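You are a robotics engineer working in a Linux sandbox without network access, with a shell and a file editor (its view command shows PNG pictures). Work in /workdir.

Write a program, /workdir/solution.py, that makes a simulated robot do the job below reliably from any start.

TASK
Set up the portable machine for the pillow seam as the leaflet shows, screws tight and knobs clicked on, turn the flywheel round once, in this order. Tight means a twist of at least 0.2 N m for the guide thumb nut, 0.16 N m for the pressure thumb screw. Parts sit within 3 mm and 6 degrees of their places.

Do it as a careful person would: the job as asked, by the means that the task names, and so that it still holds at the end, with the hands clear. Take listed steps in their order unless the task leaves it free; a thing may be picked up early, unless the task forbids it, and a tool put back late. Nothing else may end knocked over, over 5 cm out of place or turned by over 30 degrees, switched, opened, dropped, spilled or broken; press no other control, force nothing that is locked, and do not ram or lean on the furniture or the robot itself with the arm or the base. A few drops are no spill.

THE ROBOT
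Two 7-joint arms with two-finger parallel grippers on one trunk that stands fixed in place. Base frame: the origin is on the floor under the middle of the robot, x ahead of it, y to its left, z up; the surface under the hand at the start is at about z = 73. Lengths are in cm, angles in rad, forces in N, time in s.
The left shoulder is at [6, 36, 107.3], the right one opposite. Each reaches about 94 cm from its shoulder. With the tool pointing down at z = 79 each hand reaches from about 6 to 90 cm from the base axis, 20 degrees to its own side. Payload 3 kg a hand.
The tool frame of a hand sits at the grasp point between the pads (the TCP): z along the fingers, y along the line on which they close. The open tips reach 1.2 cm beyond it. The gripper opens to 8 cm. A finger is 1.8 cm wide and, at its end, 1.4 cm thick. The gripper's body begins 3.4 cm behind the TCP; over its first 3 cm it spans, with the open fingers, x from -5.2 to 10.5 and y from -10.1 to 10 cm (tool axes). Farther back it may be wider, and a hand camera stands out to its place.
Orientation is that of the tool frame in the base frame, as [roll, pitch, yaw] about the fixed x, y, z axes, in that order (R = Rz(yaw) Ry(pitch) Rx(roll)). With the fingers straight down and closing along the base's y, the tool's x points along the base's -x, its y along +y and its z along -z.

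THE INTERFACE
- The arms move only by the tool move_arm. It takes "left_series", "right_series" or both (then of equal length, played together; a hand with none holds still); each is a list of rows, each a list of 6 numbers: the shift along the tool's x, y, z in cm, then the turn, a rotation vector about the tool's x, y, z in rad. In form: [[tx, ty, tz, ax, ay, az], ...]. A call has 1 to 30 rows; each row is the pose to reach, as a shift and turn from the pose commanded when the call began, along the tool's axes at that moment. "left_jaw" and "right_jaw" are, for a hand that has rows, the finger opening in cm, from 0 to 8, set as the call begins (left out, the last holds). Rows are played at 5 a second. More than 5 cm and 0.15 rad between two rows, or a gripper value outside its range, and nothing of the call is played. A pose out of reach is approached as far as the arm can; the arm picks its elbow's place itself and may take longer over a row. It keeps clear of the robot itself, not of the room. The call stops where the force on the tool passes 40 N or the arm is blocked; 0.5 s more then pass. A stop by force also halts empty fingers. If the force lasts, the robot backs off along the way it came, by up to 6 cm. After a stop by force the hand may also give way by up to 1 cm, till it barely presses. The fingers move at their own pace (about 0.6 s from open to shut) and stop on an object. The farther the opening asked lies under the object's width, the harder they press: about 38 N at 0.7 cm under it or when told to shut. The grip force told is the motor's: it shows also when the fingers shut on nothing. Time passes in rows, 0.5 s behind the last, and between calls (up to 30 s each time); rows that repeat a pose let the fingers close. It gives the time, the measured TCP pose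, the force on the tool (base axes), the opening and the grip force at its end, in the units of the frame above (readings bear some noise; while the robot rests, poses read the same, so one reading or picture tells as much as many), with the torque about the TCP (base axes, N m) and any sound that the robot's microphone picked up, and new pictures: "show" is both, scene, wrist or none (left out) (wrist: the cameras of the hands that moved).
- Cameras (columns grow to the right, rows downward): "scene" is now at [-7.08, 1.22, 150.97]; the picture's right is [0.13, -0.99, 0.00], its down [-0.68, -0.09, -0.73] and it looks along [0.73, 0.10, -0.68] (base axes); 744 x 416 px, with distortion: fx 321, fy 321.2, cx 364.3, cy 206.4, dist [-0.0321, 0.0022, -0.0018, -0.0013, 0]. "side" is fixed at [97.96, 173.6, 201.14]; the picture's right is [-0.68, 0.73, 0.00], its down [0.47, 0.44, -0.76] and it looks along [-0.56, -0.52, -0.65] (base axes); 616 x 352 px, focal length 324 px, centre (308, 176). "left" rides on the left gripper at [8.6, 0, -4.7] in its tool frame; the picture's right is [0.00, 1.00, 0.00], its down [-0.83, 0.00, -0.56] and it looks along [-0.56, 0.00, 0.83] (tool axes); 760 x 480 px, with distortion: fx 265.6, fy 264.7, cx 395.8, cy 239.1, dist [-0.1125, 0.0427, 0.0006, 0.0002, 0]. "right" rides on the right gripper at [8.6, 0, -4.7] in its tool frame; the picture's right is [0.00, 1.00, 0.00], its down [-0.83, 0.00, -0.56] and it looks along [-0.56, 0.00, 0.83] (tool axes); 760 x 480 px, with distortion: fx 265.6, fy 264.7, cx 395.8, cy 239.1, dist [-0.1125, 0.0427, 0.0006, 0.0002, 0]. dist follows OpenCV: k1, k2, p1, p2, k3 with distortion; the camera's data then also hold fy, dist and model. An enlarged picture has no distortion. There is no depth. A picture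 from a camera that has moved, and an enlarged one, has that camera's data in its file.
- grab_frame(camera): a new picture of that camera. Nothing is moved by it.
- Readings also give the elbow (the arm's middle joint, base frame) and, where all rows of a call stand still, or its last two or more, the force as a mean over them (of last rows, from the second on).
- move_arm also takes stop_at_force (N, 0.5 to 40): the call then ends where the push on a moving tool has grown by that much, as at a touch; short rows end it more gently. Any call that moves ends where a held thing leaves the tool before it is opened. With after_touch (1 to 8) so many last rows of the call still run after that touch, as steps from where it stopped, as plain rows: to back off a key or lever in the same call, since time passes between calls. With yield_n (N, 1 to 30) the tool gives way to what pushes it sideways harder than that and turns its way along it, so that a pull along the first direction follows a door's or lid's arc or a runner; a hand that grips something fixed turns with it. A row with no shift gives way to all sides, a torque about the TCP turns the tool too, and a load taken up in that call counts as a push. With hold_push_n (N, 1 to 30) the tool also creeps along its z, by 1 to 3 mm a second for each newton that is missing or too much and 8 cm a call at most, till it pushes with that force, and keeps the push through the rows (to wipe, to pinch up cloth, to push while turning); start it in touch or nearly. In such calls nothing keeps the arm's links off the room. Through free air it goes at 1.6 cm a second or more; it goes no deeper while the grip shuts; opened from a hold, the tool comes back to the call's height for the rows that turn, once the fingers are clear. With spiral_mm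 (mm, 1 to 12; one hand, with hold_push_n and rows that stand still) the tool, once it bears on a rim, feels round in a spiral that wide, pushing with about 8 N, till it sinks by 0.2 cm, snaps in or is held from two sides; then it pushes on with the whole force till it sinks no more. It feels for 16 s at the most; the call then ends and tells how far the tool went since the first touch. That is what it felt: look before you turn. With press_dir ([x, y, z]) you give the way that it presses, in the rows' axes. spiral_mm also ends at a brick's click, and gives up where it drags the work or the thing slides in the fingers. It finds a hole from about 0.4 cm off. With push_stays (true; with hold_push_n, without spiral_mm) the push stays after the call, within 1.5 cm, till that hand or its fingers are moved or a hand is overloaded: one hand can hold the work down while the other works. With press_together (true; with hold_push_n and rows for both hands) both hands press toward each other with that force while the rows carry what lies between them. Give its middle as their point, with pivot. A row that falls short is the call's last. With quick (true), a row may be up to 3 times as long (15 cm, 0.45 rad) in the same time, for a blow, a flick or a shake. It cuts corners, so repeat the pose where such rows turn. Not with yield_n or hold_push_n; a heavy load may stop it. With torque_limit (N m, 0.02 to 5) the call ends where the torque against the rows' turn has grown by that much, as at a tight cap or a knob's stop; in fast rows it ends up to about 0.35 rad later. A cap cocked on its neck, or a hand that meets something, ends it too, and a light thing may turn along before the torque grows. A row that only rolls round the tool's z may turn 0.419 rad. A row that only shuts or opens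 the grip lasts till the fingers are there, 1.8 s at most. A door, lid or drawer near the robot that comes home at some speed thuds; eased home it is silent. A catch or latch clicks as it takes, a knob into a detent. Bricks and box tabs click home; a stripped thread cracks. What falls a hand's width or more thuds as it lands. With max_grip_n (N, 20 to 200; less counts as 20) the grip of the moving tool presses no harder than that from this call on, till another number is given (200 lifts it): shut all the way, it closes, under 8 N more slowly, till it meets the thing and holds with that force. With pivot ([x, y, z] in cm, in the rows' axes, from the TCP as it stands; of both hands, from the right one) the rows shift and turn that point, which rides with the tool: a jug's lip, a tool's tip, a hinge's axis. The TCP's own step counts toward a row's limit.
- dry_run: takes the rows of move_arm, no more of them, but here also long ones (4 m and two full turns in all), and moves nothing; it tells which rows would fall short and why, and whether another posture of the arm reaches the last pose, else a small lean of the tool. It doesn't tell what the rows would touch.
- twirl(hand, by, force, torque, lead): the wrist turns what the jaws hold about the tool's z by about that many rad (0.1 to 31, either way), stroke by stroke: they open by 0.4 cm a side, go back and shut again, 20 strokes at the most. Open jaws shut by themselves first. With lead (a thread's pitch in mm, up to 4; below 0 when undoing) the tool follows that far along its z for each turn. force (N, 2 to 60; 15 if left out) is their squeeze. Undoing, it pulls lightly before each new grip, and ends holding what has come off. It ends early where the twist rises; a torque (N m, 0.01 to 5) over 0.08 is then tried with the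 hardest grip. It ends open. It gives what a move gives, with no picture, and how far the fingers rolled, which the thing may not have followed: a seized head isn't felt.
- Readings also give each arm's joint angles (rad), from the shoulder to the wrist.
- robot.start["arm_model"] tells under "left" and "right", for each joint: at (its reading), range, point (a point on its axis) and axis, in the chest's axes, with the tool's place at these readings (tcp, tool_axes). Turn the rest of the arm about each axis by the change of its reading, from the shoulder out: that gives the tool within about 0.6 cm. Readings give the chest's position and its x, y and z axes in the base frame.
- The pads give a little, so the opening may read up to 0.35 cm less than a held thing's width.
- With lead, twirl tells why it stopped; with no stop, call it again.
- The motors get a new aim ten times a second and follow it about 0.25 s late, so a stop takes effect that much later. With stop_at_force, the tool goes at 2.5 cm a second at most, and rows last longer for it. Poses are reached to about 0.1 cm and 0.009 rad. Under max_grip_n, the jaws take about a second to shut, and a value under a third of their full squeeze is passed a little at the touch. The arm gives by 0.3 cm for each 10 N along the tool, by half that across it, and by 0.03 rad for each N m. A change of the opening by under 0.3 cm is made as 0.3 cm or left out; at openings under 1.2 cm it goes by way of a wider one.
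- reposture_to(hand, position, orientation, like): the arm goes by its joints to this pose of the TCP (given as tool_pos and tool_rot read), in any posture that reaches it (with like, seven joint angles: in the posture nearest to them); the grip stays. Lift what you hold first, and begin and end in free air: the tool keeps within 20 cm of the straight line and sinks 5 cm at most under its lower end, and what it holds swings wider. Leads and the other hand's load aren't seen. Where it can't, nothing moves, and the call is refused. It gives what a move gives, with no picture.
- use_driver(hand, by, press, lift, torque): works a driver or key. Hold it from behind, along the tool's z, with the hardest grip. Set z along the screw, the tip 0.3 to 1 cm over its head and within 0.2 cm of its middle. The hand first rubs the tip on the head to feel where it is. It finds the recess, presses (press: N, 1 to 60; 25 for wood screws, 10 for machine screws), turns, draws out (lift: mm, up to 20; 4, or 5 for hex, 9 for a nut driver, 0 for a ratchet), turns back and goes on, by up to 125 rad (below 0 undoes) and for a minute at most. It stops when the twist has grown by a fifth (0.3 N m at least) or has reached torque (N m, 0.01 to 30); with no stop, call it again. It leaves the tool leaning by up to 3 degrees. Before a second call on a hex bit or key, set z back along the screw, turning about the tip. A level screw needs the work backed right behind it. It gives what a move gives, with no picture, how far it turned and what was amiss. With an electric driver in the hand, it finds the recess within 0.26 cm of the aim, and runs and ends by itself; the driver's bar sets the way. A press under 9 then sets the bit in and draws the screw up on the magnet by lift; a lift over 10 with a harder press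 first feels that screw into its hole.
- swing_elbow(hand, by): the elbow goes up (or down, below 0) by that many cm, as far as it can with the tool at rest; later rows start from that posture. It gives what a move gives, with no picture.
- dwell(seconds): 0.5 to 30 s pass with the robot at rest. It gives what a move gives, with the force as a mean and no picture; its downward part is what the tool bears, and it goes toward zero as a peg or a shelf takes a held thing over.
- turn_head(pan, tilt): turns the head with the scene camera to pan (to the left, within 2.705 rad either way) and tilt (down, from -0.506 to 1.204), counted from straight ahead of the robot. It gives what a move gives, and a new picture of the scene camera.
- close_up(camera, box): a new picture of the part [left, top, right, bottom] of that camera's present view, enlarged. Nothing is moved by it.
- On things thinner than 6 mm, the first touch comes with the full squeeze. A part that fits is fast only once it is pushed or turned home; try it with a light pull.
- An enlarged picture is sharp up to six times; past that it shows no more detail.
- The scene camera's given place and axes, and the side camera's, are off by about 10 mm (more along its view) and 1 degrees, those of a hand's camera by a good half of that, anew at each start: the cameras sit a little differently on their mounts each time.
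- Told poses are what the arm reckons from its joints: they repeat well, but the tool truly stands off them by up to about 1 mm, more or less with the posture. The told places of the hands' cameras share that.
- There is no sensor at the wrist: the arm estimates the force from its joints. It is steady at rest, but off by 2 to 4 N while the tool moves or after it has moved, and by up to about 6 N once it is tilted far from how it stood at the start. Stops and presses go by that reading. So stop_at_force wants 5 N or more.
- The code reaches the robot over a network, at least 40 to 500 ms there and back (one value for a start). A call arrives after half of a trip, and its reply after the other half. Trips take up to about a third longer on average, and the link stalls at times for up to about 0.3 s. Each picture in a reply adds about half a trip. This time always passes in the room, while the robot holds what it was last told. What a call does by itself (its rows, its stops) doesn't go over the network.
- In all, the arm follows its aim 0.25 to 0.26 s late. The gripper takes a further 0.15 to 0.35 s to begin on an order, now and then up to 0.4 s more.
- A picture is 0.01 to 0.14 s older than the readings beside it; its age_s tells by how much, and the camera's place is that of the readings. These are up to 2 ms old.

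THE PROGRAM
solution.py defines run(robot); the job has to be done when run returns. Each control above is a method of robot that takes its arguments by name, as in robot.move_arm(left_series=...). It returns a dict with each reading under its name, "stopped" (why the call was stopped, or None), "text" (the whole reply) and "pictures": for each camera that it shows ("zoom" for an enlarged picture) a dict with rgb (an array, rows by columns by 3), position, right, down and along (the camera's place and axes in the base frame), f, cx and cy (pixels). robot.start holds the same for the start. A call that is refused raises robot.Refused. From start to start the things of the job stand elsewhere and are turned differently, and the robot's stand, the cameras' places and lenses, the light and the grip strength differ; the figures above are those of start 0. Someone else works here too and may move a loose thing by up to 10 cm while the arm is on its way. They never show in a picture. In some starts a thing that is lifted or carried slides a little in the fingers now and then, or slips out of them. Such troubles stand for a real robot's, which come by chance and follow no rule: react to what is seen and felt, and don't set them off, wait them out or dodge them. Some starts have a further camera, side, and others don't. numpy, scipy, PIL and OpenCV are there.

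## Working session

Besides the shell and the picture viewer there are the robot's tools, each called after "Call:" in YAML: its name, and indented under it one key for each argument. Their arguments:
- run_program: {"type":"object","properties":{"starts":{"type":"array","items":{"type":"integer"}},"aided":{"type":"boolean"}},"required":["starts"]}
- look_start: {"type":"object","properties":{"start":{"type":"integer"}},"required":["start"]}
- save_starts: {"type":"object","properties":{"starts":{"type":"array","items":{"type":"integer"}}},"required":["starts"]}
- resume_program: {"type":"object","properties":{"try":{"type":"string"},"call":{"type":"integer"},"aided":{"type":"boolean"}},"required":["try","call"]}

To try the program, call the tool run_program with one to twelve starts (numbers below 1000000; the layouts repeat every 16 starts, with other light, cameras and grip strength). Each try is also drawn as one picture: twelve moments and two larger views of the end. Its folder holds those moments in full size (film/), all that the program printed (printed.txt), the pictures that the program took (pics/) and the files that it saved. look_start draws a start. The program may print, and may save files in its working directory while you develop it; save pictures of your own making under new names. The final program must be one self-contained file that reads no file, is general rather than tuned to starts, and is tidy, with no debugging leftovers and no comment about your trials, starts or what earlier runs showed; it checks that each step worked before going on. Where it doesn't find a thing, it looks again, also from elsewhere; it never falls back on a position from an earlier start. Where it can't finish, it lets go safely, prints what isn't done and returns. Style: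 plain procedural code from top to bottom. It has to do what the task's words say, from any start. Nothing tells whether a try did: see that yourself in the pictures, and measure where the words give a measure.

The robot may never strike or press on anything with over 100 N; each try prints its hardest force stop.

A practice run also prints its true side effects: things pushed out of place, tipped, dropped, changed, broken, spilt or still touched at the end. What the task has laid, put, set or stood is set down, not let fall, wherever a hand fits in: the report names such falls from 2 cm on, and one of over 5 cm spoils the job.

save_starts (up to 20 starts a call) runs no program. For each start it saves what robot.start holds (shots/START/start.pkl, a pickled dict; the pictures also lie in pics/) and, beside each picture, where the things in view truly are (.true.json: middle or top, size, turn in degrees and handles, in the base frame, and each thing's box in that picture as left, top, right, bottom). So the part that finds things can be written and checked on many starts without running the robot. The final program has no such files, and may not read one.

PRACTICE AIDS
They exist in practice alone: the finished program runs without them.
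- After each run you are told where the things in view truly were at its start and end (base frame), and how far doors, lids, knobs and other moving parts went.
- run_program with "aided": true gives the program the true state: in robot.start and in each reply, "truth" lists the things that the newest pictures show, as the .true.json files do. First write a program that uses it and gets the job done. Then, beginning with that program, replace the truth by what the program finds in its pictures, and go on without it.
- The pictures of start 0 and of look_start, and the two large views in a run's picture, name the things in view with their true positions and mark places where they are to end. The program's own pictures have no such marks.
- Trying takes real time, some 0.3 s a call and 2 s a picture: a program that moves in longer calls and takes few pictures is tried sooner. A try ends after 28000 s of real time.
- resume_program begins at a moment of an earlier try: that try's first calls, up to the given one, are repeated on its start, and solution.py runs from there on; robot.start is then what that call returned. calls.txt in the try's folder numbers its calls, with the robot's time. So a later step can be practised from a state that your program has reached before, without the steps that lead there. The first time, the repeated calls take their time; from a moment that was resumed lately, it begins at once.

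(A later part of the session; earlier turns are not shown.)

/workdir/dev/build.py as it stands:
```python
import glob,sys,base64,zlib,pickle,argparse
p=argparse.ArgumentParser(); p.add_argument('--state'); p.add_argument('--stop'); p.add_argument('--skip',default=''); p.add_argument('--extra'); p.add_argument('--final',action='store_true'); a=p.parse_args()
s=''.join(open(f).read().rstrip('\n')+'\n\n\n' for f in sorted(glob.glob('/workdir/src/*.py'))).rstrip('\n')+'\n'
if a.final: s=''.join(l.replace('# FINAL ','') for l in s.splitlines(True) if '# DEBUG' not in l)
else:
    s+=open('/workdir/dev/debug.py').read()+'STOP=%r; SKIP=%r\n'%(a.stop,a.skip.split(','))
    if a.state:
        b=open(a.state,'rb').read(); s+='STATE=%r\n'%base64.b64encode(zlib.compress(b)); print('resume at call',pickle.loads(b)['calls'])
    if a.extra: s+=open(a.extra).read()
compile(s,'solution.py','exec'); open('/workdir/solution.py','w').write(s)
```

```bash
cd /workdir && cat src/50_move.py src/52_survey.py
```

```text
# ---------------------------------------------------------------- moving and looking

def call(control, **arguments):
    reply = getattr(now.robot, control)(**arguments)
    now.calls += 1  # DEBUG
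    if "left_tool_pos" in reply:
        note_readings(reply)
        if now.load and "snap" in (reply.get("heard") or ""):
            now.clicked.add(now.load.name)
        if control != "move_arm" and reply.get("stopped"): log("!! stop", control, reply["stopped"][:90])  # DEBUG
        if reply.get("heard") or [k for k in reply if "reach" in k or "leant" in k]: log("!!", control, reply.get("heard"), [k for k in reply if "reach" in k or "leant" in k])  # DEBUG
    return reply


def note_readings(reply):
    now.readings = reply
    for hand in HANDS:
        roll, pitch, yaw = np.degrees(reply[hand + "_tool_rot"])
        now.tools[hand] = frame(reply[hand + "_tool_pos"], yaw, pitch, roll) @ now.tool_error[hand]


def tool(hand):
    return now.tools[hand]


def joints(hand):
    return np.array(now.readings[hand + "_joint angles"])


def opening(hand):
    return now.readings[hand + "_grip_width"]


def move(hand, *poses, step=4.0, turn_rad=0.13, jaw=None, **options):
    """Moves the tool through the poses. Returns whether it got there without a stop."""
    start, told = tool(hand), inverse(now.tool_error[hand])
    path = [pose for first, last in zip((start,) + poses, poses) for pose in between(first, last, step, turn_rad)]
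    path += [poses[-1]] * 2
    if jaw is not None:
        options[hand + "_jaw"] = float(np.clip(jaw, 0, 8))
    while path:
        rows, path = path[:30], path[30:]
        options[hand + "_series"] = [to_twist(inverse(start @ told) @ pose @ told).tolist() for pose in rows]
        if call("move_arm", **options)["stopped"]:
            log("stopped", now.readings["stopped"][11:60], now.readings[hand + "_ft_force"], "short by", rows[-1][:3, 3] - tool(hand)[:3, 3])  # DEBUG
            return False
        start = rows[-1]
    return True


def go(hand, *poses, **options):
    if not move(hand, *poses, **options):
        raise Setback(f"the {hand} hand met something on its way")


def settle(hand, pose):
    """Takes out what is left between the tool's position and that of the pose."""
    for _ in range(3):
        left = pose[:3, 3] - tool(hand)[:3, 3]
        if length(left) > 0.035:
            go(hand, shifted(tool(hand), left))


def ease(hand):
    """Gives way to whatever still pushes on the tool."""
    force = np.array(now.readings[hand + "_ft_force"])
    if length(force) > 8:
        move(hand, shifted(tool(hand), force * GIVE))


def set_jaw(hand, width, force=40):
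    """A stop by force halts the fingers, so the order is then given again."""
    if not any(move(hand, *[tool(hand)] * 3, jaw=width, max_grip_n=force) for _ in range(3)):
        raise Setback(f"the {hand} fingers are held up")


def withdraw(hand):
    """Takes the hand back out the way it came."""
    if hand in now.way_back:
        go(hand, *now.way_back.pop(hand), step=1.2)


def rise(hand):
    withdraw(hand)
    if height_of(tool(hand)) < TRAVEL - 3:
        go(hand, *way_up(hand), step=3)


def reposture(hand, pose, posture):
    try:
        return call("reposture_to", hand=hand, position=pose[:3, 3].tolist(), like=posture.tolist(),
                    orientation=angles_of(pose).tolist())
    except now.robot.Refused:
        log("reposture refused", np.array(now.readings[hand + "_joint angles"]), posture)  # DEBUG
        return None


def swing_to(hand, pose, posture=None):
    """Takes the arm over the table, by its joints, to a pose at the travel height."""
    rise(hand)
    posture = postures_for(hand, pose[None])[0] if posture is None else posture
    if not reposture(hand, pose, posture):
        path = arm_frames(hand, np.linspace(joints(hand), posture, 10)[1:-1])[0]
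        path[:, 2, 3] = np.maximum(path[:, 2, 3], pose[2, 3])
        go(hand, *path, pose)
        reposture(hand, pose, posture)
    if abs(now.readings[hand + "_joint angles"] - posture).max() > 0.15: log("swing off", now.readings[hand + "_joint angles"], posture, now.readings["stopped"])  # DEBUG
    if length(tool(hand)[:3, 3] - pose[:3, 3]) > 2:
        raise Setback(f"the {hand} hand met something on its way")


def park(hand):
    pose = pointing_down((*PARKED[hand], now.table + TRAVEL))
    if length(tool(hand)[:3, 3] - pose[:3, 3]) > 2:
        swing_to(hand, pose)


def travel(hand, pose, posture=None):
    park(other(hand))
    swing_to(hand, pose, posture)


def look(hand, box=None):
    reply = call("close_up", camera=hand, box=box) if box else call("grab_frame", camera=hand)
    view = make_view(reply["pictures"]["zoom" if box else hand], hand, round(opening(hand), 1))
    view.tool = now.tools[hand] = view.told @ inverse(now.first[hand].mount) @ now.tool_error[hand]
    if now.load and now.load.hand == hand:
        view.load = placed(solids(now.load.name), now.load.held)
    return view


def look_at(hand, points):
    """An enlarged view of the points."""
    first = now.first[hand]
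    seen = carry(inverse(tool(hand) @ first.mount @ now.mount_error[hand]), points)
    slopes = np.clip(seen[:, :2] / np.maximum(seen[:, 2:], 1), -1.5, 1.5)
    pixels = cv2.projectPoints(np.c_[slopes, np.ones(len(seen))], np.zeros(3), np.zeros(3), first.lens, first.dist)[0][:, 0]
    half = first.size / 2 * np.clip(np.max((np.ptp(pixels, axis=0) + 24) / first.size), 0.22, 1)
    centre = np.clip((pixels.min(0) + pixels.max(0)) / 2, half, first.size - half)
    return look(hand, np.r_[centre - half, centre + half].astype(int).tolist())


def look_all_round(hand):
    """A whole view and four enlarged ones that tile it."""
    call("dwell", seconds=0.5)
    width, height = now.first[hand].size
    return [look(hand)] + [look(hand, [int(x * width), int(y * height), int((x + 0.4) * width), int((y + 0.4) * height)])
                           for x, y in product((0.12, 0.52), (0, 0.29))]


def look_over_bench(hand):
    """Views of the hand's half of the bench from five stations."""
    stations, side = [], 1 if hand == "left" else -1
    for x, y, yaw, tilt in ((56, 7, -20, -5), (62, 19, 70, -10), (68, 27, 0, -30), (62, 36, -80, 0), (52, 35, 0, 5)):
        travel(hand, pointing_down((x, 5 + side * y, now.table + TRAVEL + (2 if now.fitted else -1)), side * yaw, tilt))
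        stations.append(look_all_round(hand))
    return stations


def search(name, stations, places, fallen):
    """Notes the part's pose if the stations' views show it."""
    whole, tiles = [views[0] for views in stations], sum([views[1:] for views in stations], [])
    pose, sure = find_part(name, whole, tiles, places, fallen)
    log("found", name, "%.2f" % sure, err(name, pose))  # DEBUG
    if sure > 0.5:
        now.poses[name] = pose
    return sure > 0.5


def lowest_level(heights):
    """The lowest height that many spots share."""
    company = np.sum(abs(heights[:, None] - heights) < 0.15, 1)
    lowest = heights[company > 0.3 * company.max()].min()
    return np.median(heights[abs(heights - lowest) < 0.4])


def survey():
    """Looks over the whole bench with both hands, calibrates their cameras and finds everything."""
    stations, spots = [], []
    for hand in HANDS:
        own = look_over_bench(hand)
        spots.append(calibrate(hand, [views[1:] for views in own]))
        balance_colours(hand, [views[0] for views in own])
        stations += own
    spots, whole = np.vstack(spots), [views[0] for views in stations]
    now.table = lowest_level(spots[abs(spots[:, 2] - now.table) < 2.5, 2])
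    log("table", now.table, [to_twist(now.mount_error[h]) for h in HANDS])  # DEBUG
    for name in ("machine", "mat", *TRAYS, "basket"):
        pose, sure = find_large(name, whole)
        log("found", name, "%.2f" % sure, err(name, pose))  # DEBUG
        if sure > 0.25:
            now.poses[name] = pose
        elif name in ("machine", "mat"):
            raise Setback(f"the {name} is nowhere to be seen")
    now.poses["wall"] = now.poses["mat"]
    now.poses["leaflet"] = find_leaflet(spots)
    for name in SEARCH_ORDER:
        search(name, stations, grid(*BENCH, 0.3), False)
    for hand in HANDS:
        centre_tool(hand, [view for view in whole if view.hand == hand])


def find_again(name):
    """Looks for a thing round where it was last seen, and then all over the bench."""
    stations, last = [], now.poses.get(name)
    if last is not None and name != "machine":
        x, y = now.poses.pop(name)[:2, 3]
        hand = HANDS[int(y < 0)]
        for dx, dy, yaw in ((0, 7, 0), (0, -7, 0), (8, 0, 40), (-8, 0, -40)):
            station = np.clip(x + dx, 42, 70), max(y + dy, now.poses["mat"][1, 3] - 64), now.table + TRAVEL
            travel(hand, pointing_down(station, yaw, -15))
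            set_jaw(hand, 8)
            stations.append(look_all_round(hand))
            if len(stations) > 1 and search(name, stations, grid((x - 18, x + 18), (y - 18, y + 18), 0.3), name in now.handled):
                return
    for hand in HANDS:
        stations += look_over_bench(hand)
    if name == "machine":
        pose, sure = find_large(name, [views[0] for views in stations])
        if sure > 0.25:
            return place_machine(pose)
    elif search(name, stations, grid(*BENCH, 0.3), True):
        return
    raise Setback(f"the {name} is nowhere to be seen")


def place_machine(pose):
    """Notes the machine's pose, and with it those of the parts on it."""
    change = pose @ inverse(now.poses["machine"])
    for name in ("machine", *now.fitted):
        now.poses[name] = change @ now.poses[name]
```

```bash
cd /workdir && python3 dev/build.py
```

```text
(no output)
```

Call:
run_program:
  starts: [128,129,130,131,132,133,134,135,136,137,139,143]
  aided: true

```text
start 128: the program ran to its end; ended at 2972 s after 1097 calls; force stops 0; side effects: none; picture: runs/035_start128/film.png
truly, at the start (base frame, cm): portable machine middle [62.8, 28.0, 84.2], turned 1.0 degrees; bobbin case middle [51.8, 43.0, 74.4], turned -90.0 degrees; wound bobbin middle [56.5, 50.5, 74.3], turned 9.0 degrees; throat plate middle [61.3, 43.5, 74.7], turned -90.0 degrees; bobbin cover middle [51.8, 54.7, 74.5], turned -90.0 degrees; half-inch edge guide middle [72.6, 44.0, 74.3], turned -90.0 degrees; bed extension middle [69.2, 54.0, 75.6], turned -90.0 degrees; spool felt middle [66.8, -13.5, 74.7], turned -90.0 degrees; top spool middle [53.0, -24.1, 75.9], turned 144.0 degrees; spare bobbin middle [55.4, -19.2, 74.3], turned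 -5.0 degrees; guide thumb nut middle [46.4, 42.5, 74.0], turned 92.0 degrees; pressure thumb screw middle [83.4, -21.5, 73.8], turned 113.0 degrees; tension knob middle [65.7, -2.1, 73.8], turned 170.0 degrees; width knob middle [75.5, -16.6, 74.5], turned -127.0 degrees; spool holder pin middle [63.4, -22.5, 74.5], turned -148.0 degrees; spool cap middle [52.3, -14.9, 74.3], turned 59.0 degrees
truly, at the end (base frame, cm): portable machine middle [74.6, 19.3, 84.2], turned -89.0 degrees; bobbin case middle [71.2, 28.7, 77.5], turned -45.0 degrees; throat plate middle [73.0, 28.7, 78.4], turned -89.0 degrees; bobbin cover middle [71.3, 28.6, 79.0], turned -89.0 degrees; half-inch edge guide middle [71.9, 24.3, 78.8], turned -90.0 degrees; bed extension middle [74.5, 35.0, 76.3], turned 91.0 degrees; spool felt middle [76.5, 11.1, 94.8], turned 120.0 degrees; top spool middle [76.5, 11.1, 97.2], turned -169.0 degrees; spare bobbin middle [76.6, 4.6, 94.4], turned -141.0 degrees; guide thumb nut middle [69.7, 22.6, 79.9], turned -107.0 degrees; pressure thumb screw middle [76.4, 29.2, 94.4], turned 168.0 degrees; tension knob middle [76.5, 23.4, 94.3], turned 142.0 degrees; width knob middle [76.5, 17.4, 94.3], turned -78.0 degrees; spool holder pin middle [76.6, 11.0, 97.0], turned 149.0 degrees; spool cap middle [76.6, 11.0, 100.1], turned 120.0 degrees; flywheel middle [76.7, 0.1, 89.8], turned to -0.0 degrees (shut 0.0, open 360.0)
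truly, parts that move: flywheel turns from 0 (shut) to 360 (open) degrees: -0 at the start, -0 to -0 on the way, -0 at the end
plate: the plate is not where it was
extension: the extension is not where it was
screw: the screw does not come tight
flywheel: no hand reaches the flywheel
flywheel: no hand reaches the flywheel
flywheel: no hand reaches the flywheel
flywheel: no hand reaches the flywheel
flywheel: no hand reaches the flywheel
flywheel: no hand reaches the flywheel
flywheel: no hand reaches the flywheel
flywheel: no hand reaches the flywheel
flywheel: no hand reaches the flywheel
flywheel: no hand reaches the flywheel
Not done: flywheel.

start 129: the program ran to its end; ended at 2154 s after 913 calls; force stops 0; side effects: none; picture: runs/035_start129/film.png
truly, at the start (base frame, cm): portable machine middle [70.9, -2.7, 84.2], turned 179.0 degrees; bobbin case middle [56.8, 23.0, 74.4], turned -90.0 degrees; wound bobbin middle [74.7, 27.8, 74.3], turned 35.0 degrees; throat plate middle [66.3, 23.5, 74.7], turned -90.0 degrees; bobbin cover middle [56.8, 34.7, 74.5], turned -90.0 degrees; half-inch edge guide middle [87.8, 19.9, 73.6], turned -162.0 degrees; bed extension middle [74.2, 34.0, 75.6], turned -90.0 degrees; spool felt middle [71.8, -33.5, 74.7], turned -90.0 degrees; top spool middle [74.4, -39.8, 75.9], turned 3.0 degrees; spare bobbin middle [75.4, -47.4, 73.6], turned 73.0 degrees; guide thumb nut middle [63.6, 33.2, 74.4], turned 37.0 degrees; pressure thumb screw middle [87.5, -36.3, 73.8], turned -93.0 degrees; tension knob middle [69.4, -23.5, 73.8], turned -76.0 degrees; width knob middle [85.6, -24.8, 73.8], turned -168.0 degrees; spool holder pin middle [68.5, -43.7, 74.7], turned -135.0 degrees; spool cap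 middle [57.3, -36.0, 74.3], turned -82.0 degrees
truly, at the end (base frame, cm): portable machine middle [66.0, -2.9, 84.2], turned -105.0 degrees; bobbin case middle [65.3, 7.0, 77.5], turned -134.0 degrees; wound bobbin middle [65.3, 6.9, 77.6], turned -50.0 degrees; throat plate middle [66.9, 6.6, 78.4], turned -105.0 degrees; bobbin cover middle [65.2, 6.9, 79.0], turned -105.0 degrees; half-inch edge guide middle [64.6, 2.6, 78.8], turned -104.0 degrees; bed extension middle [70.0, 12.3, 76.3], turned -104.0 degrees; spool felt middle [65.7, -11.4, 94.8], turned 159.0 degrees; top spool middle [65.7, -11.4, 97.2], turned 23.0 degrees; spare bobbin middle [64.1, -17.5, 94.4], turned 76.0 degrees; guide thumb nut middle [62.1, 1.6, 79.9], turned -26.0 degrees; pressure thumb screw middle [70.3, 6.2, 94.4], turned -78.0 degrees; tension knob middle [68.9, 0.6, 94.3], turned 108.0 degrees; width knob middle [67.3, -5.2, 94.3], turned 177.0 degrees; spool holder pin middle [65.7, -11.4, 96.9], turned 141.0 degrees; spool cap middle [65.7, -11.4, 100.1], turned -51.0 degrees
truly, parts that move: flywheel turns from 0 (shut) to 360 (open) degrees: 0 at the start, 0 to 0 on the way, 0 at the end
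The machine is set up and its flywheel turned round once.

start 130: the program ran to its end; ended at 2219 s after 917 calls; force stops 0; side effects: none; picture: runs/035_start130/film.png
truly, at the start (base frame, cm): portable machine middle [67.0, -1.2, 84.2], turned 96.0 degrees; bobbin case middle [46.8, 28.0, 74.4], turned -90.0 degrees; wound bobbin middle [44.4, 32.2, 74.3], turned -10.0 degrees; throat plate middle [56.3, 28.5, 74.7], turned -90.0 degrees; bobbin cover middle [46.8, 39.7, 74.5], turned -90.0 degrees; half-inch edge guide middle [67.6, 29.0, 74.3], turned -90.0 degrees; bed extension middle [64.2, 39.0, 75.6], turned -90.0 degrees; spool felt middle [61.8, -28.5, 74.7], turned -90.0 degrees; top spool middle [51.7, -36.2, 75.9], turned -171.0 degrees; spare bobbin middle [45.9, -39.5, 74.3], turned 141.0 degrees; guide thumb nut middle [59.8, 34.1, 74.4], turned 82.0 degrees; pressure thumb screw middle [71.1, -30.2, 74.5], turned 145.0 degrees; tension knob middle [50.4, -31.6, 74.5], turned 86.0 degrees; width knob middle [75.7, -36.6, 73.8], turned 102.0 degrees; spool holder pin middle [56.3, -37.6, 74.5], turned 176.0 degrees; spool cap middle [42.7, -18.0, 73.6], turned -31.0 degrees
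truly, at the end (base frame, cm): portable machine middle [68.6, 3.4, 84.2], turned -81.0 degrees; bobbin case middle [63.8, 12.1, 77.5], turned -139.0 degrees; wound bobbin middle [63.7, 12.1, 77.6], turned -52.0 degrees; throat plate middle [65.4, 12.3, 78.4], turned -81.0 degrees; bobbin cover middle [63.7, 12.0, 79.0], turned -81.0 degrees; half-inch edge guide middle [65.2, 7.9, 78.8], turned -81.0 degrees; bed extension middle [66.1, 18.9, 76.3], turned -80.0 degrees; spool felt middle [71.9, -4.6, 94.8], turned 54.0 degrees; top spool middle [71.8, -4.6, 97.2], turned -146.0 degrees; spare bobbin middle [72.9, -10.8, 94.4], turned 107.0 degrees; guide thumb nut middle [63.2, 5.8, 79.9], turned -43.0 degrees; pressure thumb screw middle [68.8, 13.5, 94.4], turned -149.0 degrees; tension knob middle [69.8, 7.7, 94.3], turned -157.0 degrees; width knob middle [70.8, 1.8, 94.3], turned 140.0 degrees; spool holder pin middle [71.8, -4.5, 97.0], turned -170.0 degrees; spool cap middle [71.8, -4.6, 100.2], turned -36.0 degrees
bobbin: the bobbin is not where it was
The machine is set up and its flywheel turned round once.

start 131: the program ran to its end; ended at 2426 s after 1049 calls; force stops 1, the hardest at 40 N; side effects: none; picture: runs/035_start131/film.png
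truly, at the start (base frame, cm): portable machine middle [64.1, 16.4, 84.2], turned 116.0 degrees; bobbin case middle [46.3, 40.8, 74.4], turned 94.0 degrees; wound bobbin middle [44.4, 50.0, 74.3], turned 50.0 degrees; throat plate middle [56.3, 43.5, 74.7], turned -90.0 degrees; bobbin cover middle [46.8, 54.7, 74.5], turned -90.0 degrees; half-inch edge guide middle [67.6, 44.0, 74.3], turned -90.0 degrees; bed extension middle [63.7, 52.7, 75.6], turned 93.0 degrees; spool felt middle [61.8, -13.5, 74.7], turned -90.0 degrees; top spool middle [57.4, -20.8, 75.9], turned -124.0 degrees; spare bobbin middle [62.2, -17.9, 74.3], turned 179.0 degrees; guide thumb nut middle [52.5, 53.5, 74.4], turned -90.0 degrees; pressure thumb screw middle [76.8, -14.7, 73.8], turned -150.0 degrees; tension knob middle [48.6, -15.8, 74.5], turned -132.0 degrees; width knob middle [67.2, -18.8, 74.5], turned 78.0 degrees; spool holder pin middle [61.8, -21.5, 77.1], turned -90.0 degrees; spool cap middle [54.5, -14.9, 74.3], turned -102.0 degrees
truly, at the end (base frame, cm): portable machine middle [65.9, 14.9, 84.2], turned -89.0 degrees; bobbin case middle [62.5, 24.2, 77.5], turned 33.0 degrees; wound bobbin middle [62.5, 24.2, 77.6], turned 155.0 degrees; throat plate middle [64.2, 24.2, 78.4], turned -89.0 degrees; bobbin cover middle [62.5, 24.1, 79.0], turned -89.0 degrees; half-inch edge guide middle [63.2, 19.8, 78.8], turned -88.0 degrees; bed extension middle [65.5, 30.6, 76.3], turned 92.0 degrees; spool felt middle [68.0, 6.7, 94.8], turned -60.0 degrees; top spool middle [68.0, 6.6, 97.2], turned -111.0 degrees; spare bobbin middle [68.1, 0.3, 94.4], turned -119.0 degrees; guide thumb nut middle [61.0, 18.1, 79.9], turned -38.0 degrees; pressure thumb screw middle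 [67.6, 24.8, 94.4], turned -126.0 degrees; tension knob middle [67.7, 19.0, 94.3], turned -118.0 degrees; width knob middle [67.9, 13.0, 94.3], turned -28.0 degrees; spool holder pin middle [68.0, 6.6, 96.9], turned -74.0 degrees; spool cap middle [68.0, 6.6, 100.1], turned -103.0 degrees
The machine is set up and its flywheel turned round once.

start 132: the program ran to its end; ended at 579 s after 351 calls; force stops 0; side effects: none; picture: runs/035_start132/film.png
truly, at the start (base frame, cm): portable machine middle [65.2, 13.9, 84.2], turned 44.0 degrees; bobbin case middle [51.8, 38.0, 74.4], turned -90.0 degrees; wound bobbin middle [52.8, 43.2, 74.3], turned 88.0 degrees; throat plate middle [61.3, 38.5, 74.7], turned -90.0 degrees; bobbin cover middle [51.8, 49.7, 74.5], turned -90.0 degrees; half-inch edge guide middle [72.6, 39.0, 74.3], turned -90.0 degrees; bed extension middle [69.2, 49.0, 75.6], turned -90.0 degrees; spool felt middle [66.8, -18.5, 74.7], turned -90.0 degrees; top spool middle [59.6, -24.2, 75.9], turned 138.0 degrees; spare bobbin middle [49.1, -27.1, 74.3], turned -165.0 degrees; guide thumb nut middle [57.2, 46.9, 74.4], turned 113.0 degrees; pressure thumb screw middle [80.9, -8.6, 73.8], turned -27.0 degrees; tension knob middle [53.2, -21.8, 74.5], turned -146.0 degrees; width knob middle [81.4, -26.3, 73.8], turned -113.0 degrees; spool holder pin middle [66.6, -22.9, 74.5], turned 117.0 degrees; spool cap middle [59.1, -16.4, 74.3], turned 105.0 degrees
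truly, at the end (base frame, cm): portable machine middle [66.6, 12.9, 84.2], turned -112.0 degrees; bobbin case middle [67.0, 22.8, 77.5], turned -81.0 degrees; wound bobbin middle [67.1, 22.8, 77.6], turned 86.0 degrees; throat plate middle [68.6, 22.2, 78.4], turned -112.0 degrees; bobbin cover middle [51.8, 49.7, 74.5], turned -90.0 degrees; half-inch edge guide middle [72.6, 39.0, 74.3], turned -90.0 degrees; bed extension middle [69.2, 49.0, 75.6], turned -90.0 degrees; spool felt middle [66.8, -18.5, 74.7], turned -90.0 degrees; top spool middle [59.6, -24.2, 75.9], turned 138.0 degrees; spare bobbin middle [49.1, -27.1, 74.3], turned -165.0 degrees; guide thumb nut middle [57.2, 46.9, 74.4], turned 113.0 degrees; tension knob middle [53.2, -21.8, 74.5], turned -146.0 degrees; width knob middle [81.4, -26.3, 73.8], turned -113.0 degrees; spool holder pin middle [66.6, -22.9, 74.5], turned 117.0 degrees; spool cap middle [59.1, -16.4, 74.3], turned 105.0 degrees; flywheel middle [61.3, -5.7, 89.8], turned to 0.0 degrees (shut 0.0, open 360.0)
truly, parts that move: flywheel turns from 0 (shut) to 360 (open) degrees: 0 at the start, 0 to 0 on the way, 0 at the end
cover: no hand can bring the cover to its place
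cover: no hand can bring the cover to its place
cover: no hand can bring the cover to its place
cover: no hand can bring the cover to its place
cover: no hand can bring the cover to its place
cover: no hand can bring the cover to its place
cover: no hand can bring the cover to its place
cover: no hand can bring the cover to its place
cover: no hand can bring the cover to its place
cover: no hand can bring the cover to its place
Not done: cover, guide, nut, extension, width knob, tension knob, screw, spare bobbin, pin, felt, spool, cap, flywheel.

start 133: the program ran to its end; ended at 1898 s after 907 calls; force stops 0; side effects: none; picture: runs/035_start133/film.png
truly, at the start (base frame, cm): portable machine middle [73.2, 8.2, 84.2], turned -88.0 degrees; bobbin case middle [55.4, 35.7, 74.4], turned -136.0 degrees; wound bobbin middle [65.1, 38.6, 74.3], turned 174.0 degrees; throat plate middle [66.3, 33.5, 74.7], turned -90.0 degrees; bobbin cover middle [54.8, 44.8, 74.5], turned -173.0 degrees; half-inch edge guide middle [78.2, 34.4, 74.3], turned -150.0 degrees; bed extension middle [74.2, 44.0, 75.6], turned -90.0 degrees; spool felt middle [71.8, -23.5, 74.7], turned -90.0 degrees; top spool middle [61.1, -32.9, 75.9], turned 126.0 degrees; spare bobbin middle [55.0, -34.2, 74.3], turned -105.0 degrees; guide thumb nut middle [62.5, 43.5, 74.4], turned -90.0 degrees; pressure thumb screw middle [85.0, -19.9, 73.8], turned 141.0 degrees; tension knob middle [70.4, -14.5, 73.8], turned 140.0 degrees; width knob middle [85.1, -33.2, 73.8], turned -107.0 degrees; spool holder pin middle [75.6, -30.4, 74.5], turned -65.0 degrees; spool cap middle [57.6, -11.9, 73.6], turned 128.0 degrees
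truly, at the end (base frame, cm): portable machine middle [70.3, 8.5, 84.2], turned -81.0 degrees; bobbin case middle [65.6, 17.2, 77.5], turned -113.0 degrees; throat plate middle [67.3, 17.5, 78.4], turned -81.0 degrees; bobbin cover middle [65.6, 17.1, 79.0], turned -81.0 degrees; half-inch edge guide middle [66.8, 13.0, 78.8], turned -81.0 degrees; bed extension middle [67.8, 24.1, 76.3], turned -81.0 degrees; spool felt middle [73.5, 0.6, 94.8], turned -110.0 degrees; top spool middle [73.5, 0.5, 97.2], turned 151.0 degrees; spare bobbin middle [74.6, -5.6, 94.4], turned -141.0 degrees; guide thumb nut middle [64.9, 11.0, 79.9], turned -47.0 degrees; pressure thumb screw middle [70.6, 18.6, 94.4], turned 87.0 degrees; tension knob middle [71.5, 12.9, 94.3], turned -134.0 degrees; width knob middle [72.5, 6.9, 94.3], turned -67.0 degrees; spool holder pin middle [73.5, 0.6, 97.0], turned -171.0 degrees; spool cap middle [73.5, 0.6, 100.2], turned 123.0 degrees; flywheel middle [75.3, -10.1, 89.8], turned to 369.2 degrees (shut 0.0, open 360.0)
truly, parts that move: flywheel turns from 0 (shut) to 360 (open) degrees: 369.2 at the start, 369.2 to 369.2 on the way, 369.2 at the end
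guide: the guide is not where it was
The machine is set up and its flywheel turned round once.

start 134: the program ran to its end; ended at 2627 s after 1049 calls; force stops 0; side effects: none; picture: runs/035_start134/film.png
truly, at the start (base frame, cm): portable machine middle [69.2, 0.6, 84.2], turned 53.0 degrees; bobbin case middle [56.8, 28.0, 74.4], turned -90.0 degrees; wound bobbin middle [56.8, 34.0, 74.3], turned -90.0 degrees; throat plate middle [66.3, 28.5, 74.7], turned -90.0 degrees; bobbin cover middle [56.8, 39.7, 74.5], turned -90.0 degrees; half-inch edge guide middle [77.9, 28.2, 74.3], turned 132.0 degrees; bed extension middle [74.2, 39.0, 75.6], turned -90.0 degrees; spool felt middle [71.8, -28.5, 74.7], turned -90.0 degrees; top spool middle [65.4, -34.9, 75.9], turned 163.0 degrees; spare bobbin middle [52.4, -42.2, 73.6], turned 116.0 degrees; guide thumb nut middle [62.5, 36.9, 74.4], turned 22.0 degrees; pressure thumb screw middle [76.8, -33.5, 74.5], turned -18.0 degrees; tension knob middle [56.8, -28.5, 74.5], turned -90.0 degrees; width knob middle [86.1, -26.5, 73.8], turned -16.0 degrees; spool holder pin middle [57.6, -40.0, 74.6], turned -109.0 degrees; spool cap middle [66.3, -28.3, 74.3], turned -21.0 degrees
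truly, at the end (base frame, cm): portable machine middle [64.8, 3.4, 84.2], turned -99.0 degrees; bobbin case middle [63.1, 13.1, 77.5], turned -157.0 degrees; throat plate middle [64.7, 12.9, 78.4], turned -98.0 degrees; bobbin cover middle [63.1, 13.1, 79.0], turned -99.0 degrees; half-inch edge guide middle [62.9, 8.9, 78.8], turned -95.0 degrees; bed extension middle [67.2, 18.9, 76.3], turned -99.0 degrees; spool felt middle [65.4, -5.2, 94.8], turned -73.0 degrees; top spool middle [65.5, -5.1, 97.2], turned 180.0 degrees; spare bobbin middle [64.5, -11.4, 94.4], turned 168.0 degrees; guide thumb nut middle [60.5, 7.4, 79.9], turned 28.0 degrees; pressure thumb screw middle [68.2, 12.8, 94.4], turned -9.0 degrees; tension knob middle [67.4, 7.1, 94.3], turned -9.0 degrees; width knob middle [66.4, 1.2, 94.3], turned 5.0 degrees; spool holder pin middle [65.5, -5.1, 96.9], turned 122.0 degrees; spool cap middle [65.5, -5.1, 100.1], turned -53.0 degrees; flywheel middle [63.8, -15.9, 89.8], turned to 398.0 degrees (shut 0.0, open 360.0)
truly, parts that move: flywheel turns from 0 (shut) to 360 (open) degrees: 398 at the start, 398 to 398 on the way, 398 at the end
guide: the guide is not where it was
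The machine is set up and its flywheel turned round once.

start 135: the program ran to its end; ended at 2812 s after 1154 calls; force stops 0; side effects: none; picture: runs/035_start135/film.png
truly, at the start (base frame, cm): portable machine middle [59.5, 9.0, 84.2], turned -167.0 degrees; bobbin case middle [46.8, 38.0, 74.4], turned -90.0 degrees; wound bobbin middle [46.8, 44.0, 74.3], turned -90.0 degrees; throat plate middle [56.3, 38.5, 74.7], turned -90.0 degrees; bobbin cover middle [46.8, 49.7, 74.5], turned -90.0 degrees; half-inch edge guide middle [67.6, 39.0, 74.3], turned -90.0 degrees; bed extension middle [64.2, 49.0, 75.6], turned -90.0 degrees; spool felt middle [61.8, -18.5, 74.7], turned -90.0 degrees; top spool middle [59.2, -26.6, 75.9], turned 89.0 degrees; spare bobbin middle [58.5, -33.0, 73.6], turned -94.0 degrees; guide thumb nut middle [53.2, 45.3, 74.4], turned -54.0 degrees; pressure thumb screw middle [76.2, -26.8, 73.8], turned -140.0 degrees; tension knob middle [58.0, -8.0, 73.8], turned 0.0 degrees; width knob middle [71.1, -20.5, 74.5], turned 149.0 degrees; spool holder pin middle [63.8, -26.3, 74.5], turned 144.0 degrees; spool cap middle [47.8, -19.7, 74.3], turned -61.0 degrees
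truly, at the end (base frame, cm): portable machine middle [72.7, 11.1, 84.2], turned -90.0 degrees; throat plate middle [71.1, 20.5, 78.4], turned -90.0 degrees; bobbin cover middle [69.4, 20.5, 79.0], turned -91.0 degrees; half-inch edge guide middle [69.9, 16.2, 78.8], turned -88.0 degrees; bed extension middle [72.7, 26.8, 76.3], turned -90.0 degrees; spool felt middle [74.6, 2.9, 94.8], turned 71.0 degrees; top spool middle [74.6, 2.9, 97.2], turned 99.0 degrees; spare bobbin middle [74.5, -3.6, 94.4], turned 132.0 degrees; guide thumb nut middle [67.8, 14.5, 79.9], turned -134.0 degrees; pressure thumb screw middle [74.6, 21.0, 94.4], turned -87.0 degrees; tension knob middle [74.6, 15.2, 94.3], turned -30.0 degrees; width knob middle [74.6, 9.2, 94.3], turned 178.0 degrees; spool holder pin middle [74.6, 2.8, 97.0], turned -167.0 degrees; spool cap middle [74.6, 2.8, 100.2], turned 134.0 degrees; flywheel middle [74.5, -8.1, 89.8], turned to 369.6 degrees (shut 0.0, open 360.0); thread parts tray middle [58.0, -22.5, 74.0], turned -90.0 degrees
truly, parts that move: flywheel turns from 0 (shut) to 360 (open) degrees: 369.6 at the start, 369.6 to 369.6 on the way, 369.6 at the end
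bobbin: the bobbin is not where it was
plate: the plate is not where it was
guide: the guide is not where it was
cap: the cap does not go home
The machine is set up and its flywheel turned round once.

start 136: the program ran to its end; ended at 2180 s after 1033 calls; force stops 1, the hardest at 40 N; side effects: none; picture: runs/035_start136/film.png
truly, at the start (base frame, cm): portable machine middle [69.7, 0.1, 84.2], turned -126.0 degrees; bobbin case middle [56.8, 28.0, 74.4], turned -90.0 degrees; wound bobbin middle [56.8, 34.0, 74.3], turned -90.0 degrees; throat plate middle [66.3, 28.5, 74.7], turned -90.0 degrees; bobbin cover middle [56.8, 39.7, 74.5], turned -90.0 degrees; half-inch edge guide middle [77.6, 29.0, 74.3], turned -90.0 degrees; bed extension middle [74.2, 39.0, 75.6], turned -90.0 degrees; spool felt middle [71.8, -28.5, 74.7], turned -90.0 degrees; top spool middle [58.9, -34.8, 75.9], turned 41.0 degrees; spare bobbin middle [58.7, -42.7, 73.6], turned -107.0 degrees; guide thumb nut middle [62.5, 38.5, 74.4], turned -90.0 degrees; pressure thumb screw middle [79.2, -36.5, 74.5], turned -90.0 degrees; tension knob middle [70.0, -22.3, 73.8], turned 98.0 degrees; width knob middle [86.0, -29.1, 73.8], turned 111.0 degrees; spool holder pin middle [75.3, -33.8, 74.5], turned 49.0 degrees; spool cap middle [63.8, -29.7, 74.3], turned -160.0 degrees
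truly, at the end (base frame, cm): portable machine middle [68.5, 3.5, 84.2], turned -81.0 degrees; bobbin case middle [63.8, 12.2, 77.5], turned -120.0 degrees; throat plate middle [65.5, 12.4, 78.4], turned -81.0 degrees; bobbin cover middle [63.8, 12.1, 79.0], turned -81.0 degrees; half-inch edge guide middle [65.1, 7.9, 78.8], turned -81.0 degrees; bed extension middle [66.1, 18.9, 76.3], turned -81.0 degrees; spool felt middle [71.7, -4.3, 94.8], turned 68.0 degrees; top spool middle [71.7, -4.4, 97.2], turned 64.0 degrees; spare bobbin middle [72.8, -10.7, 94.4], turned 127.0 degrees; guide thumb nut middle [63.2, 6.0, 79.9], turned -75.0 degrees; pressure thumb screw middle [68.8, 13.6, 94.4], turned -122.0 degrees; tension knob middle [69.8, 7.8, 94.3], turned 21.0 degrees; width knob middle [70.7, 1.9, 94.3], turned 120.0 degrees; spool holder pin middle [71.7, -4.4, 96.9], turned -144.0 degrees; spool cap middle [71.7, -4.4, 100.1], turned -141.0 degrees; flywheel middle [73.5, -15.2, 89.8], turned to 369.5 degrees (shut 0.0, open 360.0)
truly, parts that move: flywheel turns from 0 (shut) to 360 (open) degrees: 369.5 at the start, 369.5 to 369.5 on the way, 369.5 at the end
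guide: the guide is not where it was
pin: the left hand met something on its way
pin: the left hand met something on its way
The machine is set up and its flywheel turned round once.

start 137: the program ran to its end; ended at 1115 s after 909 calls; force stops 0; side effects: pm cover is still touched; picture: runs/035_start137/film.png
truly, at the start (base frame, cm): portable machine middle [77.0, 11.1, 84.2], turned 171.0 degrees; bobbin case middle [60.9, 32.9, 74.4], turned -89.0 degrees; wound bobbin middle [62.0, 39.1, 74.3], turned 85.0 degrees; throat plate middle [70.4, 33.6, 74.7], turned -89.0 degrees; bobbin cover middle [60.6, 44.5, 74.5], turned -89.0 degrees; half-inch edge guide middle [81.7, 34.3, 74.3], turned -89.0 degrees; bed extension middle [78.0, 44.3, 75.6], turned -89.0 degrees; spool felt middle [76.8, -23.5, 74.7], turned -90.0 degrees; top spool middle [69.2, -31.5, 75.9], turned -90.0 degrees; spare bobbin middle [61.8, -31.5, 74.3], turned -90.0 degrees; guide thumb nut middle [66.3, 43.5, 74.4], turned -89.0 degrees; pressure thumb screw middle [83.6, -26.4, 74.5], turned -165.0 degrees; tension knob middle [58.7, -13.1, 73.8], turned -95.0 degrees; width knob middle [90.7, -18.8, 73.8], turned -50.0 degrees; spool holder pin middle [74.9, -28.9, 74.5], turned 9.0 degrees; spool cap middle [75.5, -15.0, 73.6], turned -92.0 degrees
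truly, at the end (base frame, cm): portable machine middle [76.3, 9.4, 84.2], turned -91.0 degrees; bobbin case middle [73.1, 18.8, 77.5], turned -75.0 degrees; wound bobbin middle [73.2, 18.8, 77.6], turned 45.0 degrees; throat plate middle [74.7, 18.8, 78.4], turned -91.0 degrees; bobbin cover middle [35.6, -33.9, 106.2], turned -86.0 degrees; half-inch edge guide middle [81.7, 34.3, 74.3], turned -88.0 degrees; bed extension middle [78.0, 44.2, 75.6], turned -88.0 degrees; spool felt middle [76.8, -23.5, 74.7], turned -90.0 degrees; top spool middle [69.2, -31.5, 75.9], turned -90.0 degrees; spare bobbin middle [61.8, -31.5, 74.3], turned -90.0 degrees; guide thumb nut middle [66.3, 43.3, 74.4], turned -88.0 degrees; pressure thumb screw middle [83.6, -26.4, 74.5], turned -165.0 degrees; tension knob middle [58.7, -13.1, 73.8], turned -95.0 degrees; width knob middle [90.7, -18.8, 73.8], turned -50.0 degrees; spool holder pin middle [74.9, -28.9, 74.5], turned 9.0 degrees; spool cap middle [75.5, -15.0, 73.6], turned -92.0 degrees
cover: the fingers missed the cover
cover: the cover is nowhere to be seen
cover: the cover is nowhere to be seen
cover: the cover is nowhere to be seen
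cover: the cover is nowhere to be seen
cover: the cover is nowhere to be seen
cover: the cover is nowhere to be seen
cover: the cover is nowhere to be seen
cover: the cover is nowhere to be seen
cover: the cover is nowhere to be seen
Not done: cover, guide, nut, extension, width knob, tension knob, screw, spare bobbin, pin, felt, spool, cap, flywheel.

start 139: the program ran to its end; ended at 1594 s after 849 calls; force stops 0; side effects: none; picture: runs/035_start139/film.png
truly, at the start (base frame, cm): portable machine middle [67.6, 7.0, 84.2], turned -86.0 degrees; bobbin case middle [52.7, 34.6, 74.4], turned 8.0 degrees; wound bobbin middle [46.5, 27.7, 73.6], turned -107.0 degrees; throat plate middle [61.3, 33.5, 74.7], turned -90.0 degrees; bobbin cover middle [51.8, 44.7, 74.5], turned -90.0 degrees; half-inch edge guide middle [72.6, 34.0, 74.3], turned -90.0 degrees; bed extension middle [70.2, 42.8, 75.6], turned -87.0 degrees; spool felt middle [66.8, -23.5, 74.7], turned -90.0 degrees; top spool middle [56.0, -30.2, 75.9], turned 179.0 degrees; spare bobbin middle [64.8, -32.9, 74.3], turned 6.0 degrees; guide thumb nut middle [52.6, 39.5, 74.4], turned 92.0 degrees; pressure thumb screw middle [71.1, -29.5, 74.5], turned -125.0 degrees; tension knob middle [55.1, -12.5, 73.8], turned 167.0 degrees; width knob middle [82.6, -24.3, 73.8], turned 21.0 degrees; spool holder pin middle [72.7, -34.5, 74.5], turned -174.0 degrees; spool cap middle [51.7, -23.6, 74.3], turned -54.0 degrees
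truly, at the end (base frame, cm): portable machine middle [70.1, 9.5, 84.2], turned -89.0 degrees; bobbin case middle [66.6, 18.9, 77.5], turned -22.0 degrees; throat plate middle [68.3, 18.8, 78.4], turned -89.0 degrees; bobbin cover middle [66.7, 18.7, 79.0], turned -89.0 degrees; half-inch edge guide middle [67.3, 14.4, 78.8], turned -88.0 degrees; bed extension middle [69.8, 25.2, 76.3], turned -89.0 degrees; spool felt middle [66.8, -23.5, 74.7], turned -90.0 degrees; top spool middle [56.0, -30.2, 75.9], turned 179.0 degrees; spare bobbin middle [64.8, -32.9, 74.3], turned 6.0 degrees; guide thumb nut middle [65.1, 12.7, 79.9], turned 91.0 degrees; tension knob middle [71.9, 13.7, 94.3], turned -101.0 degrees; width knob middle [72.0, 7.7, 94.3], turned 48.0 degrees; spool holder pin middle [72.7, -34.4, 74.5], turned 141.0 degrees; spool cap middle [51.7, -23.6, 74.3], turned -54.0 degrees; flywheel middle [72.3, -9.6, 89.8], turned to 0.0 degrees (shut 0.0, open 360.0); thread parts tray middle [63.0, -27.5, 74.0], turned -90.0 degrees
truly, parts that move: flywheel turns from 0 (shut) to 360 (open) degrees: 0 at the start, 0 to 0 on the way, 0 at the end
screw: the screw does not come tight
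screw: the screw is not where it was
screw: the screw is not where it was
screw: no hand can bring the screw to its place
screw: the screw is not where it was
screw: the screw is not where it was
screw: the screw is not where it was
screw: the screw is not where it was
screw: the screw is not where it was
screw: the screw is not where it was
Not done: screw, spare bobbin, pin, felt, spool, cap, flywheel.

start 143: the program ran to its end; ended at 523 s after 322 calls; force stops 0; side effects: none; picture: runs/035_start143/film.png
truly, at the start (base frame, cm): portable machine middle [63.2, 7.5, 84.2], turned 0.0 degrees; bobbin case middle [51.8, 38.0, 74.4], turned -90.0 degrees; wound bobbin middle [60.5, 30.9, 73.6], turned -72.0 degrees; throat plate middle [61.3, 38.5, 74.7], turned -90.0 degrees; bobbin cover middle [51.8, 49.7, 74.5], turned -90.0 degrees; half-inch edge guide middle [72.6, 39.0, 74.3], turned -90.0 degrees; bed extension middle [69.2, 49.0, 75.6], turned -90.0 degrees; spool felt middle [66.8, -18.5, 74.7], turned -90.0 degrees; top spool middle [60.9, -26.0, 75.9], turned -168.0 degrees; spare bobbin middle [49.3, -27.0, 74.3], turned 169.0 degrees; guide thumb nut middle [57.5, 48.5, 74.4], turned -90.0 degrees; pressure thumb screw middle [72.0, -23.4, 74.5], turned 42.0 degrees; tension knob middle [58.6, -8.1, 73.8], turned 74.0 degrees; width knob middle [80.4, -16.2, 73.8], turned -101.0 degrees; spool holder pin middle [74.0, -26.5, 74.5], turned 74.0 degrees; spool cap middle [51.7, -20.1, 74.3], turned 81.0 degrees
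truly, at the end (base frame, cm): portable machine middle [70.2, 14.0, 84.2], turned -90.0 degrees; bobbin case middle [66.8, 23.4, 77.5], turned -150.0 degrees; wound bobbin middle [60.5, 30.9, 73.6], turned -72.0 degrees; throat plate middle [61.3, 38.5, 74.7], turned -90.0 degrees; bobbin cover middle [51.8, 49.7, 74.5], turned -90.0 degrees; half-inch edge guide middle [72.6, 39.0, 74.3], turned -90.0 degrees; bed extension middle [69.2, 49.0, 75.6], turned -90.0 degrees; spool felt middle [66.8, -18.5, 74.7], turned -90.0 degrees; top spool middle [60.9, -26.0, 75.9], turned -168.0 degrees; spare bobbin middle [49.3, -27.0, 74.3], turned 169.0 degrees; guide thumb nut middle [57.5, 48.5, 74.4], turned -90.0 degrees; pressure thumb screw middle [72.0, -23.4, 74.5], turned 42.0 degrees; tension knob middle [58.6, -8.1, 73.8], turned 74.0 degrees; width knob middle [80.4, -16.2, 73.8], turned -101.0 degrees; spool holder pin middle [74.0, -26.5, 74.5], turned 74.0 degrees; spool cap middle [51.7, -20.1, 74.3], turned 81.0 degrees
bobbin: the bobbin is not where it was
bobbin: the bobbin is not where it was
bobbin: the bobbin is not where it was
bobbin: the bobbin is not where it was
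bobbin: the bobbin is not where it was
bobbin: the bobbin is not where it was
bobbin: the bobbin is not where it was
bobbin: the bobbin is not where it was
bobbin: the bobbin is not where it was
bobbin: the bobbin is not where it was
Not done: bobbin, plate, cover, guide, nut, extension, width knob, tension knob, screw, spare bobbin, pin, felt, spool, cap, flywheel.
```

```bash
cd /workdir; python3 dev/brief.py 035
```

```text
128: case 12,(1.5 0) bobb 21,(2.3 0) plat X-3,(1.1 0 y1) cove 8,(1.0 0 y0) guid 60,S-21,(0.5 0 y0) nut 11,(1.0 0) exte X10,(1.4 0 y0) widt 27,(0.0 0) tens 19,(1.0 0) scre 9,X(0.8 0) spar 144,S-16,(1.6 0) pin 77,S17,(0.6 0) felt 565,-8,(1.6 0) spoo -10,(1.6 1) cap 7,(0.6 0) flyw XXXXXXXXXX
129: case 12,(0.6 0) bobb 5,(0.9 0) plat 2,(1.6 0 y0) cove 3,(1.0 0 y0) guid 6,(1.3 0 y0) nut 18,(1.2 0) exte 5,(1.8 0 y0) widt 21,(0.5 0) tens 20,(0.8 0) scre -2,(0.8 0) spar 2,(1.0 0) pin 59,(0.3 0) felt -6,(1.2 1) spoo -6,(2.1 2) cap 61,S57,58,S54,(0.3 0) flyw 552
130: case 22,(1.3 0) bobb X8,(0.9 0) plat 10,(0.8 0 y0) cove 10,(0.9 0 y0) guid 2,(1.8 0 y0) nut 9,(0.6 0) exte -4,(1.1 0 y1) widt 24,(0.3 0) tens 25,(0.6 0) scre -8,(1.3 0) spar 5,(1.3 0) pin 50,(0.2 0) felt -9,(1.6 2) spoo -6,(2.0 2) cap -2,(1.6 1) flyw 372
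131: case 28,(0.6 0) bobb -6,(2.5 0) plat -2,(0.8 0 y-1) cove -5,(1.5 0 y0) guid 8,(1.7 0 y1) nut 3,(0.1 0) exte -10,(1.0 0 y0) widt 23,(0.8 0) tens 18,(0.8 0) scre -16,(0.4 0) spar -7,(0.9 0) pin 52,(0.6 0) felt -8,(0.8 0) spoo -11,(0.6 1) cap -7,(0.6 0) flyw 370
132: case 11,(1.1 0) bobb -4,(0.2 0) plat -8,(0.9 0 y0) cove XXXXXXXXXX
133: case 12,(0.8 0) bobb 5,(1.4 0) plat 17,(0.8 0 y-1) cove -4,(2.1 0 y-1) guid X203,S-5,(1.9 0 y-1) nut 2,(0.2 0) exte 6,(1.8 0 y0) widt 20,(0.8 0) tens 15,(0.6 0) scre -6,(0.8 0) spar 0,(2.2 0) pin 50,(1.2 0) felt -11,(1.2 0) spoo -6,(1.0 1) cap -7,(1.6 1) flyw 370
134: case 9,(0.3 0) bobb 7,(2.9 0) plat 15,(1.7 0 y-1) cove 0,(1.5 0 y0) guid X13,(1.7 0 y-1) nut 24,S21,(0.3 0) exte 21,(1.8 0 y-1) widt 23,(0.3 0) tens 15,(1.0 0) scre -3,(0.3 0) spar 127,S-15,(0.8 0) pin 55,(2.0 3) felt 567,566,566,-2,(1.8 2) spoo -2,(2.7 2) cap 6,(1.2 0) flyw 388
135: case 0,(0.8 0) bobb X-13,(2.2 0) plat X-13,(1.1 0 y0) cove 6,(1.4 0 y0) guid X-7,(1.1 0 y0) nut 12,(0.4 0) exte 11,(1.4 0 y-1) widt 13,(0.0 0) tens 14,(0.0 0) scre 33,S-1,(0.0 0) spar -3,(1.0 0) pin 49,(2.0 2) felt 14,(2.0 2) spoo -6,(2.0 2) cap 63,S59,-16,-6,-7,-12,X-21,-8,(1.0 1) flyw 368
136: case 14,(0.6 0) bobb 7,(0.3 0) plat 18,(2.1 0 y0) cove 1,(1.2 0 y0) guid X8,(1.8 0 y0) nut 3,(0.8 0) exte 14,(0.6 0 y0) widt 20,(0.8 0) tens 16,(0.6 0) scre -9,(0.4 0) spar -1,(0.4 0) pin LXLXL53,(0.2 1) felt 4,(1.1 0) spoo -7,(0.7 2) cap 1,(1.2 0) flyw 370
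137: case 9,(1.5 0) bobb 1,(0.1 0) plat 10,(2.1 0 y0) cove XXXXXXXXXX
139: case 7,(2.1 0) bobb -5,(1.6 0) plat 7,(1.7 0 y-1) cove 7,(1.6 0 y0) guid -5,(0.8 0 y-1) nut 4,(0.1 0) exte 2,(1.0 0 y0) widt 20,(0.8 0) tens 15,(0.8 0) scre -2,TTXXXXXXXXXX
143: case 10,(1.5 0) bobb XXXXXXXXXX
```

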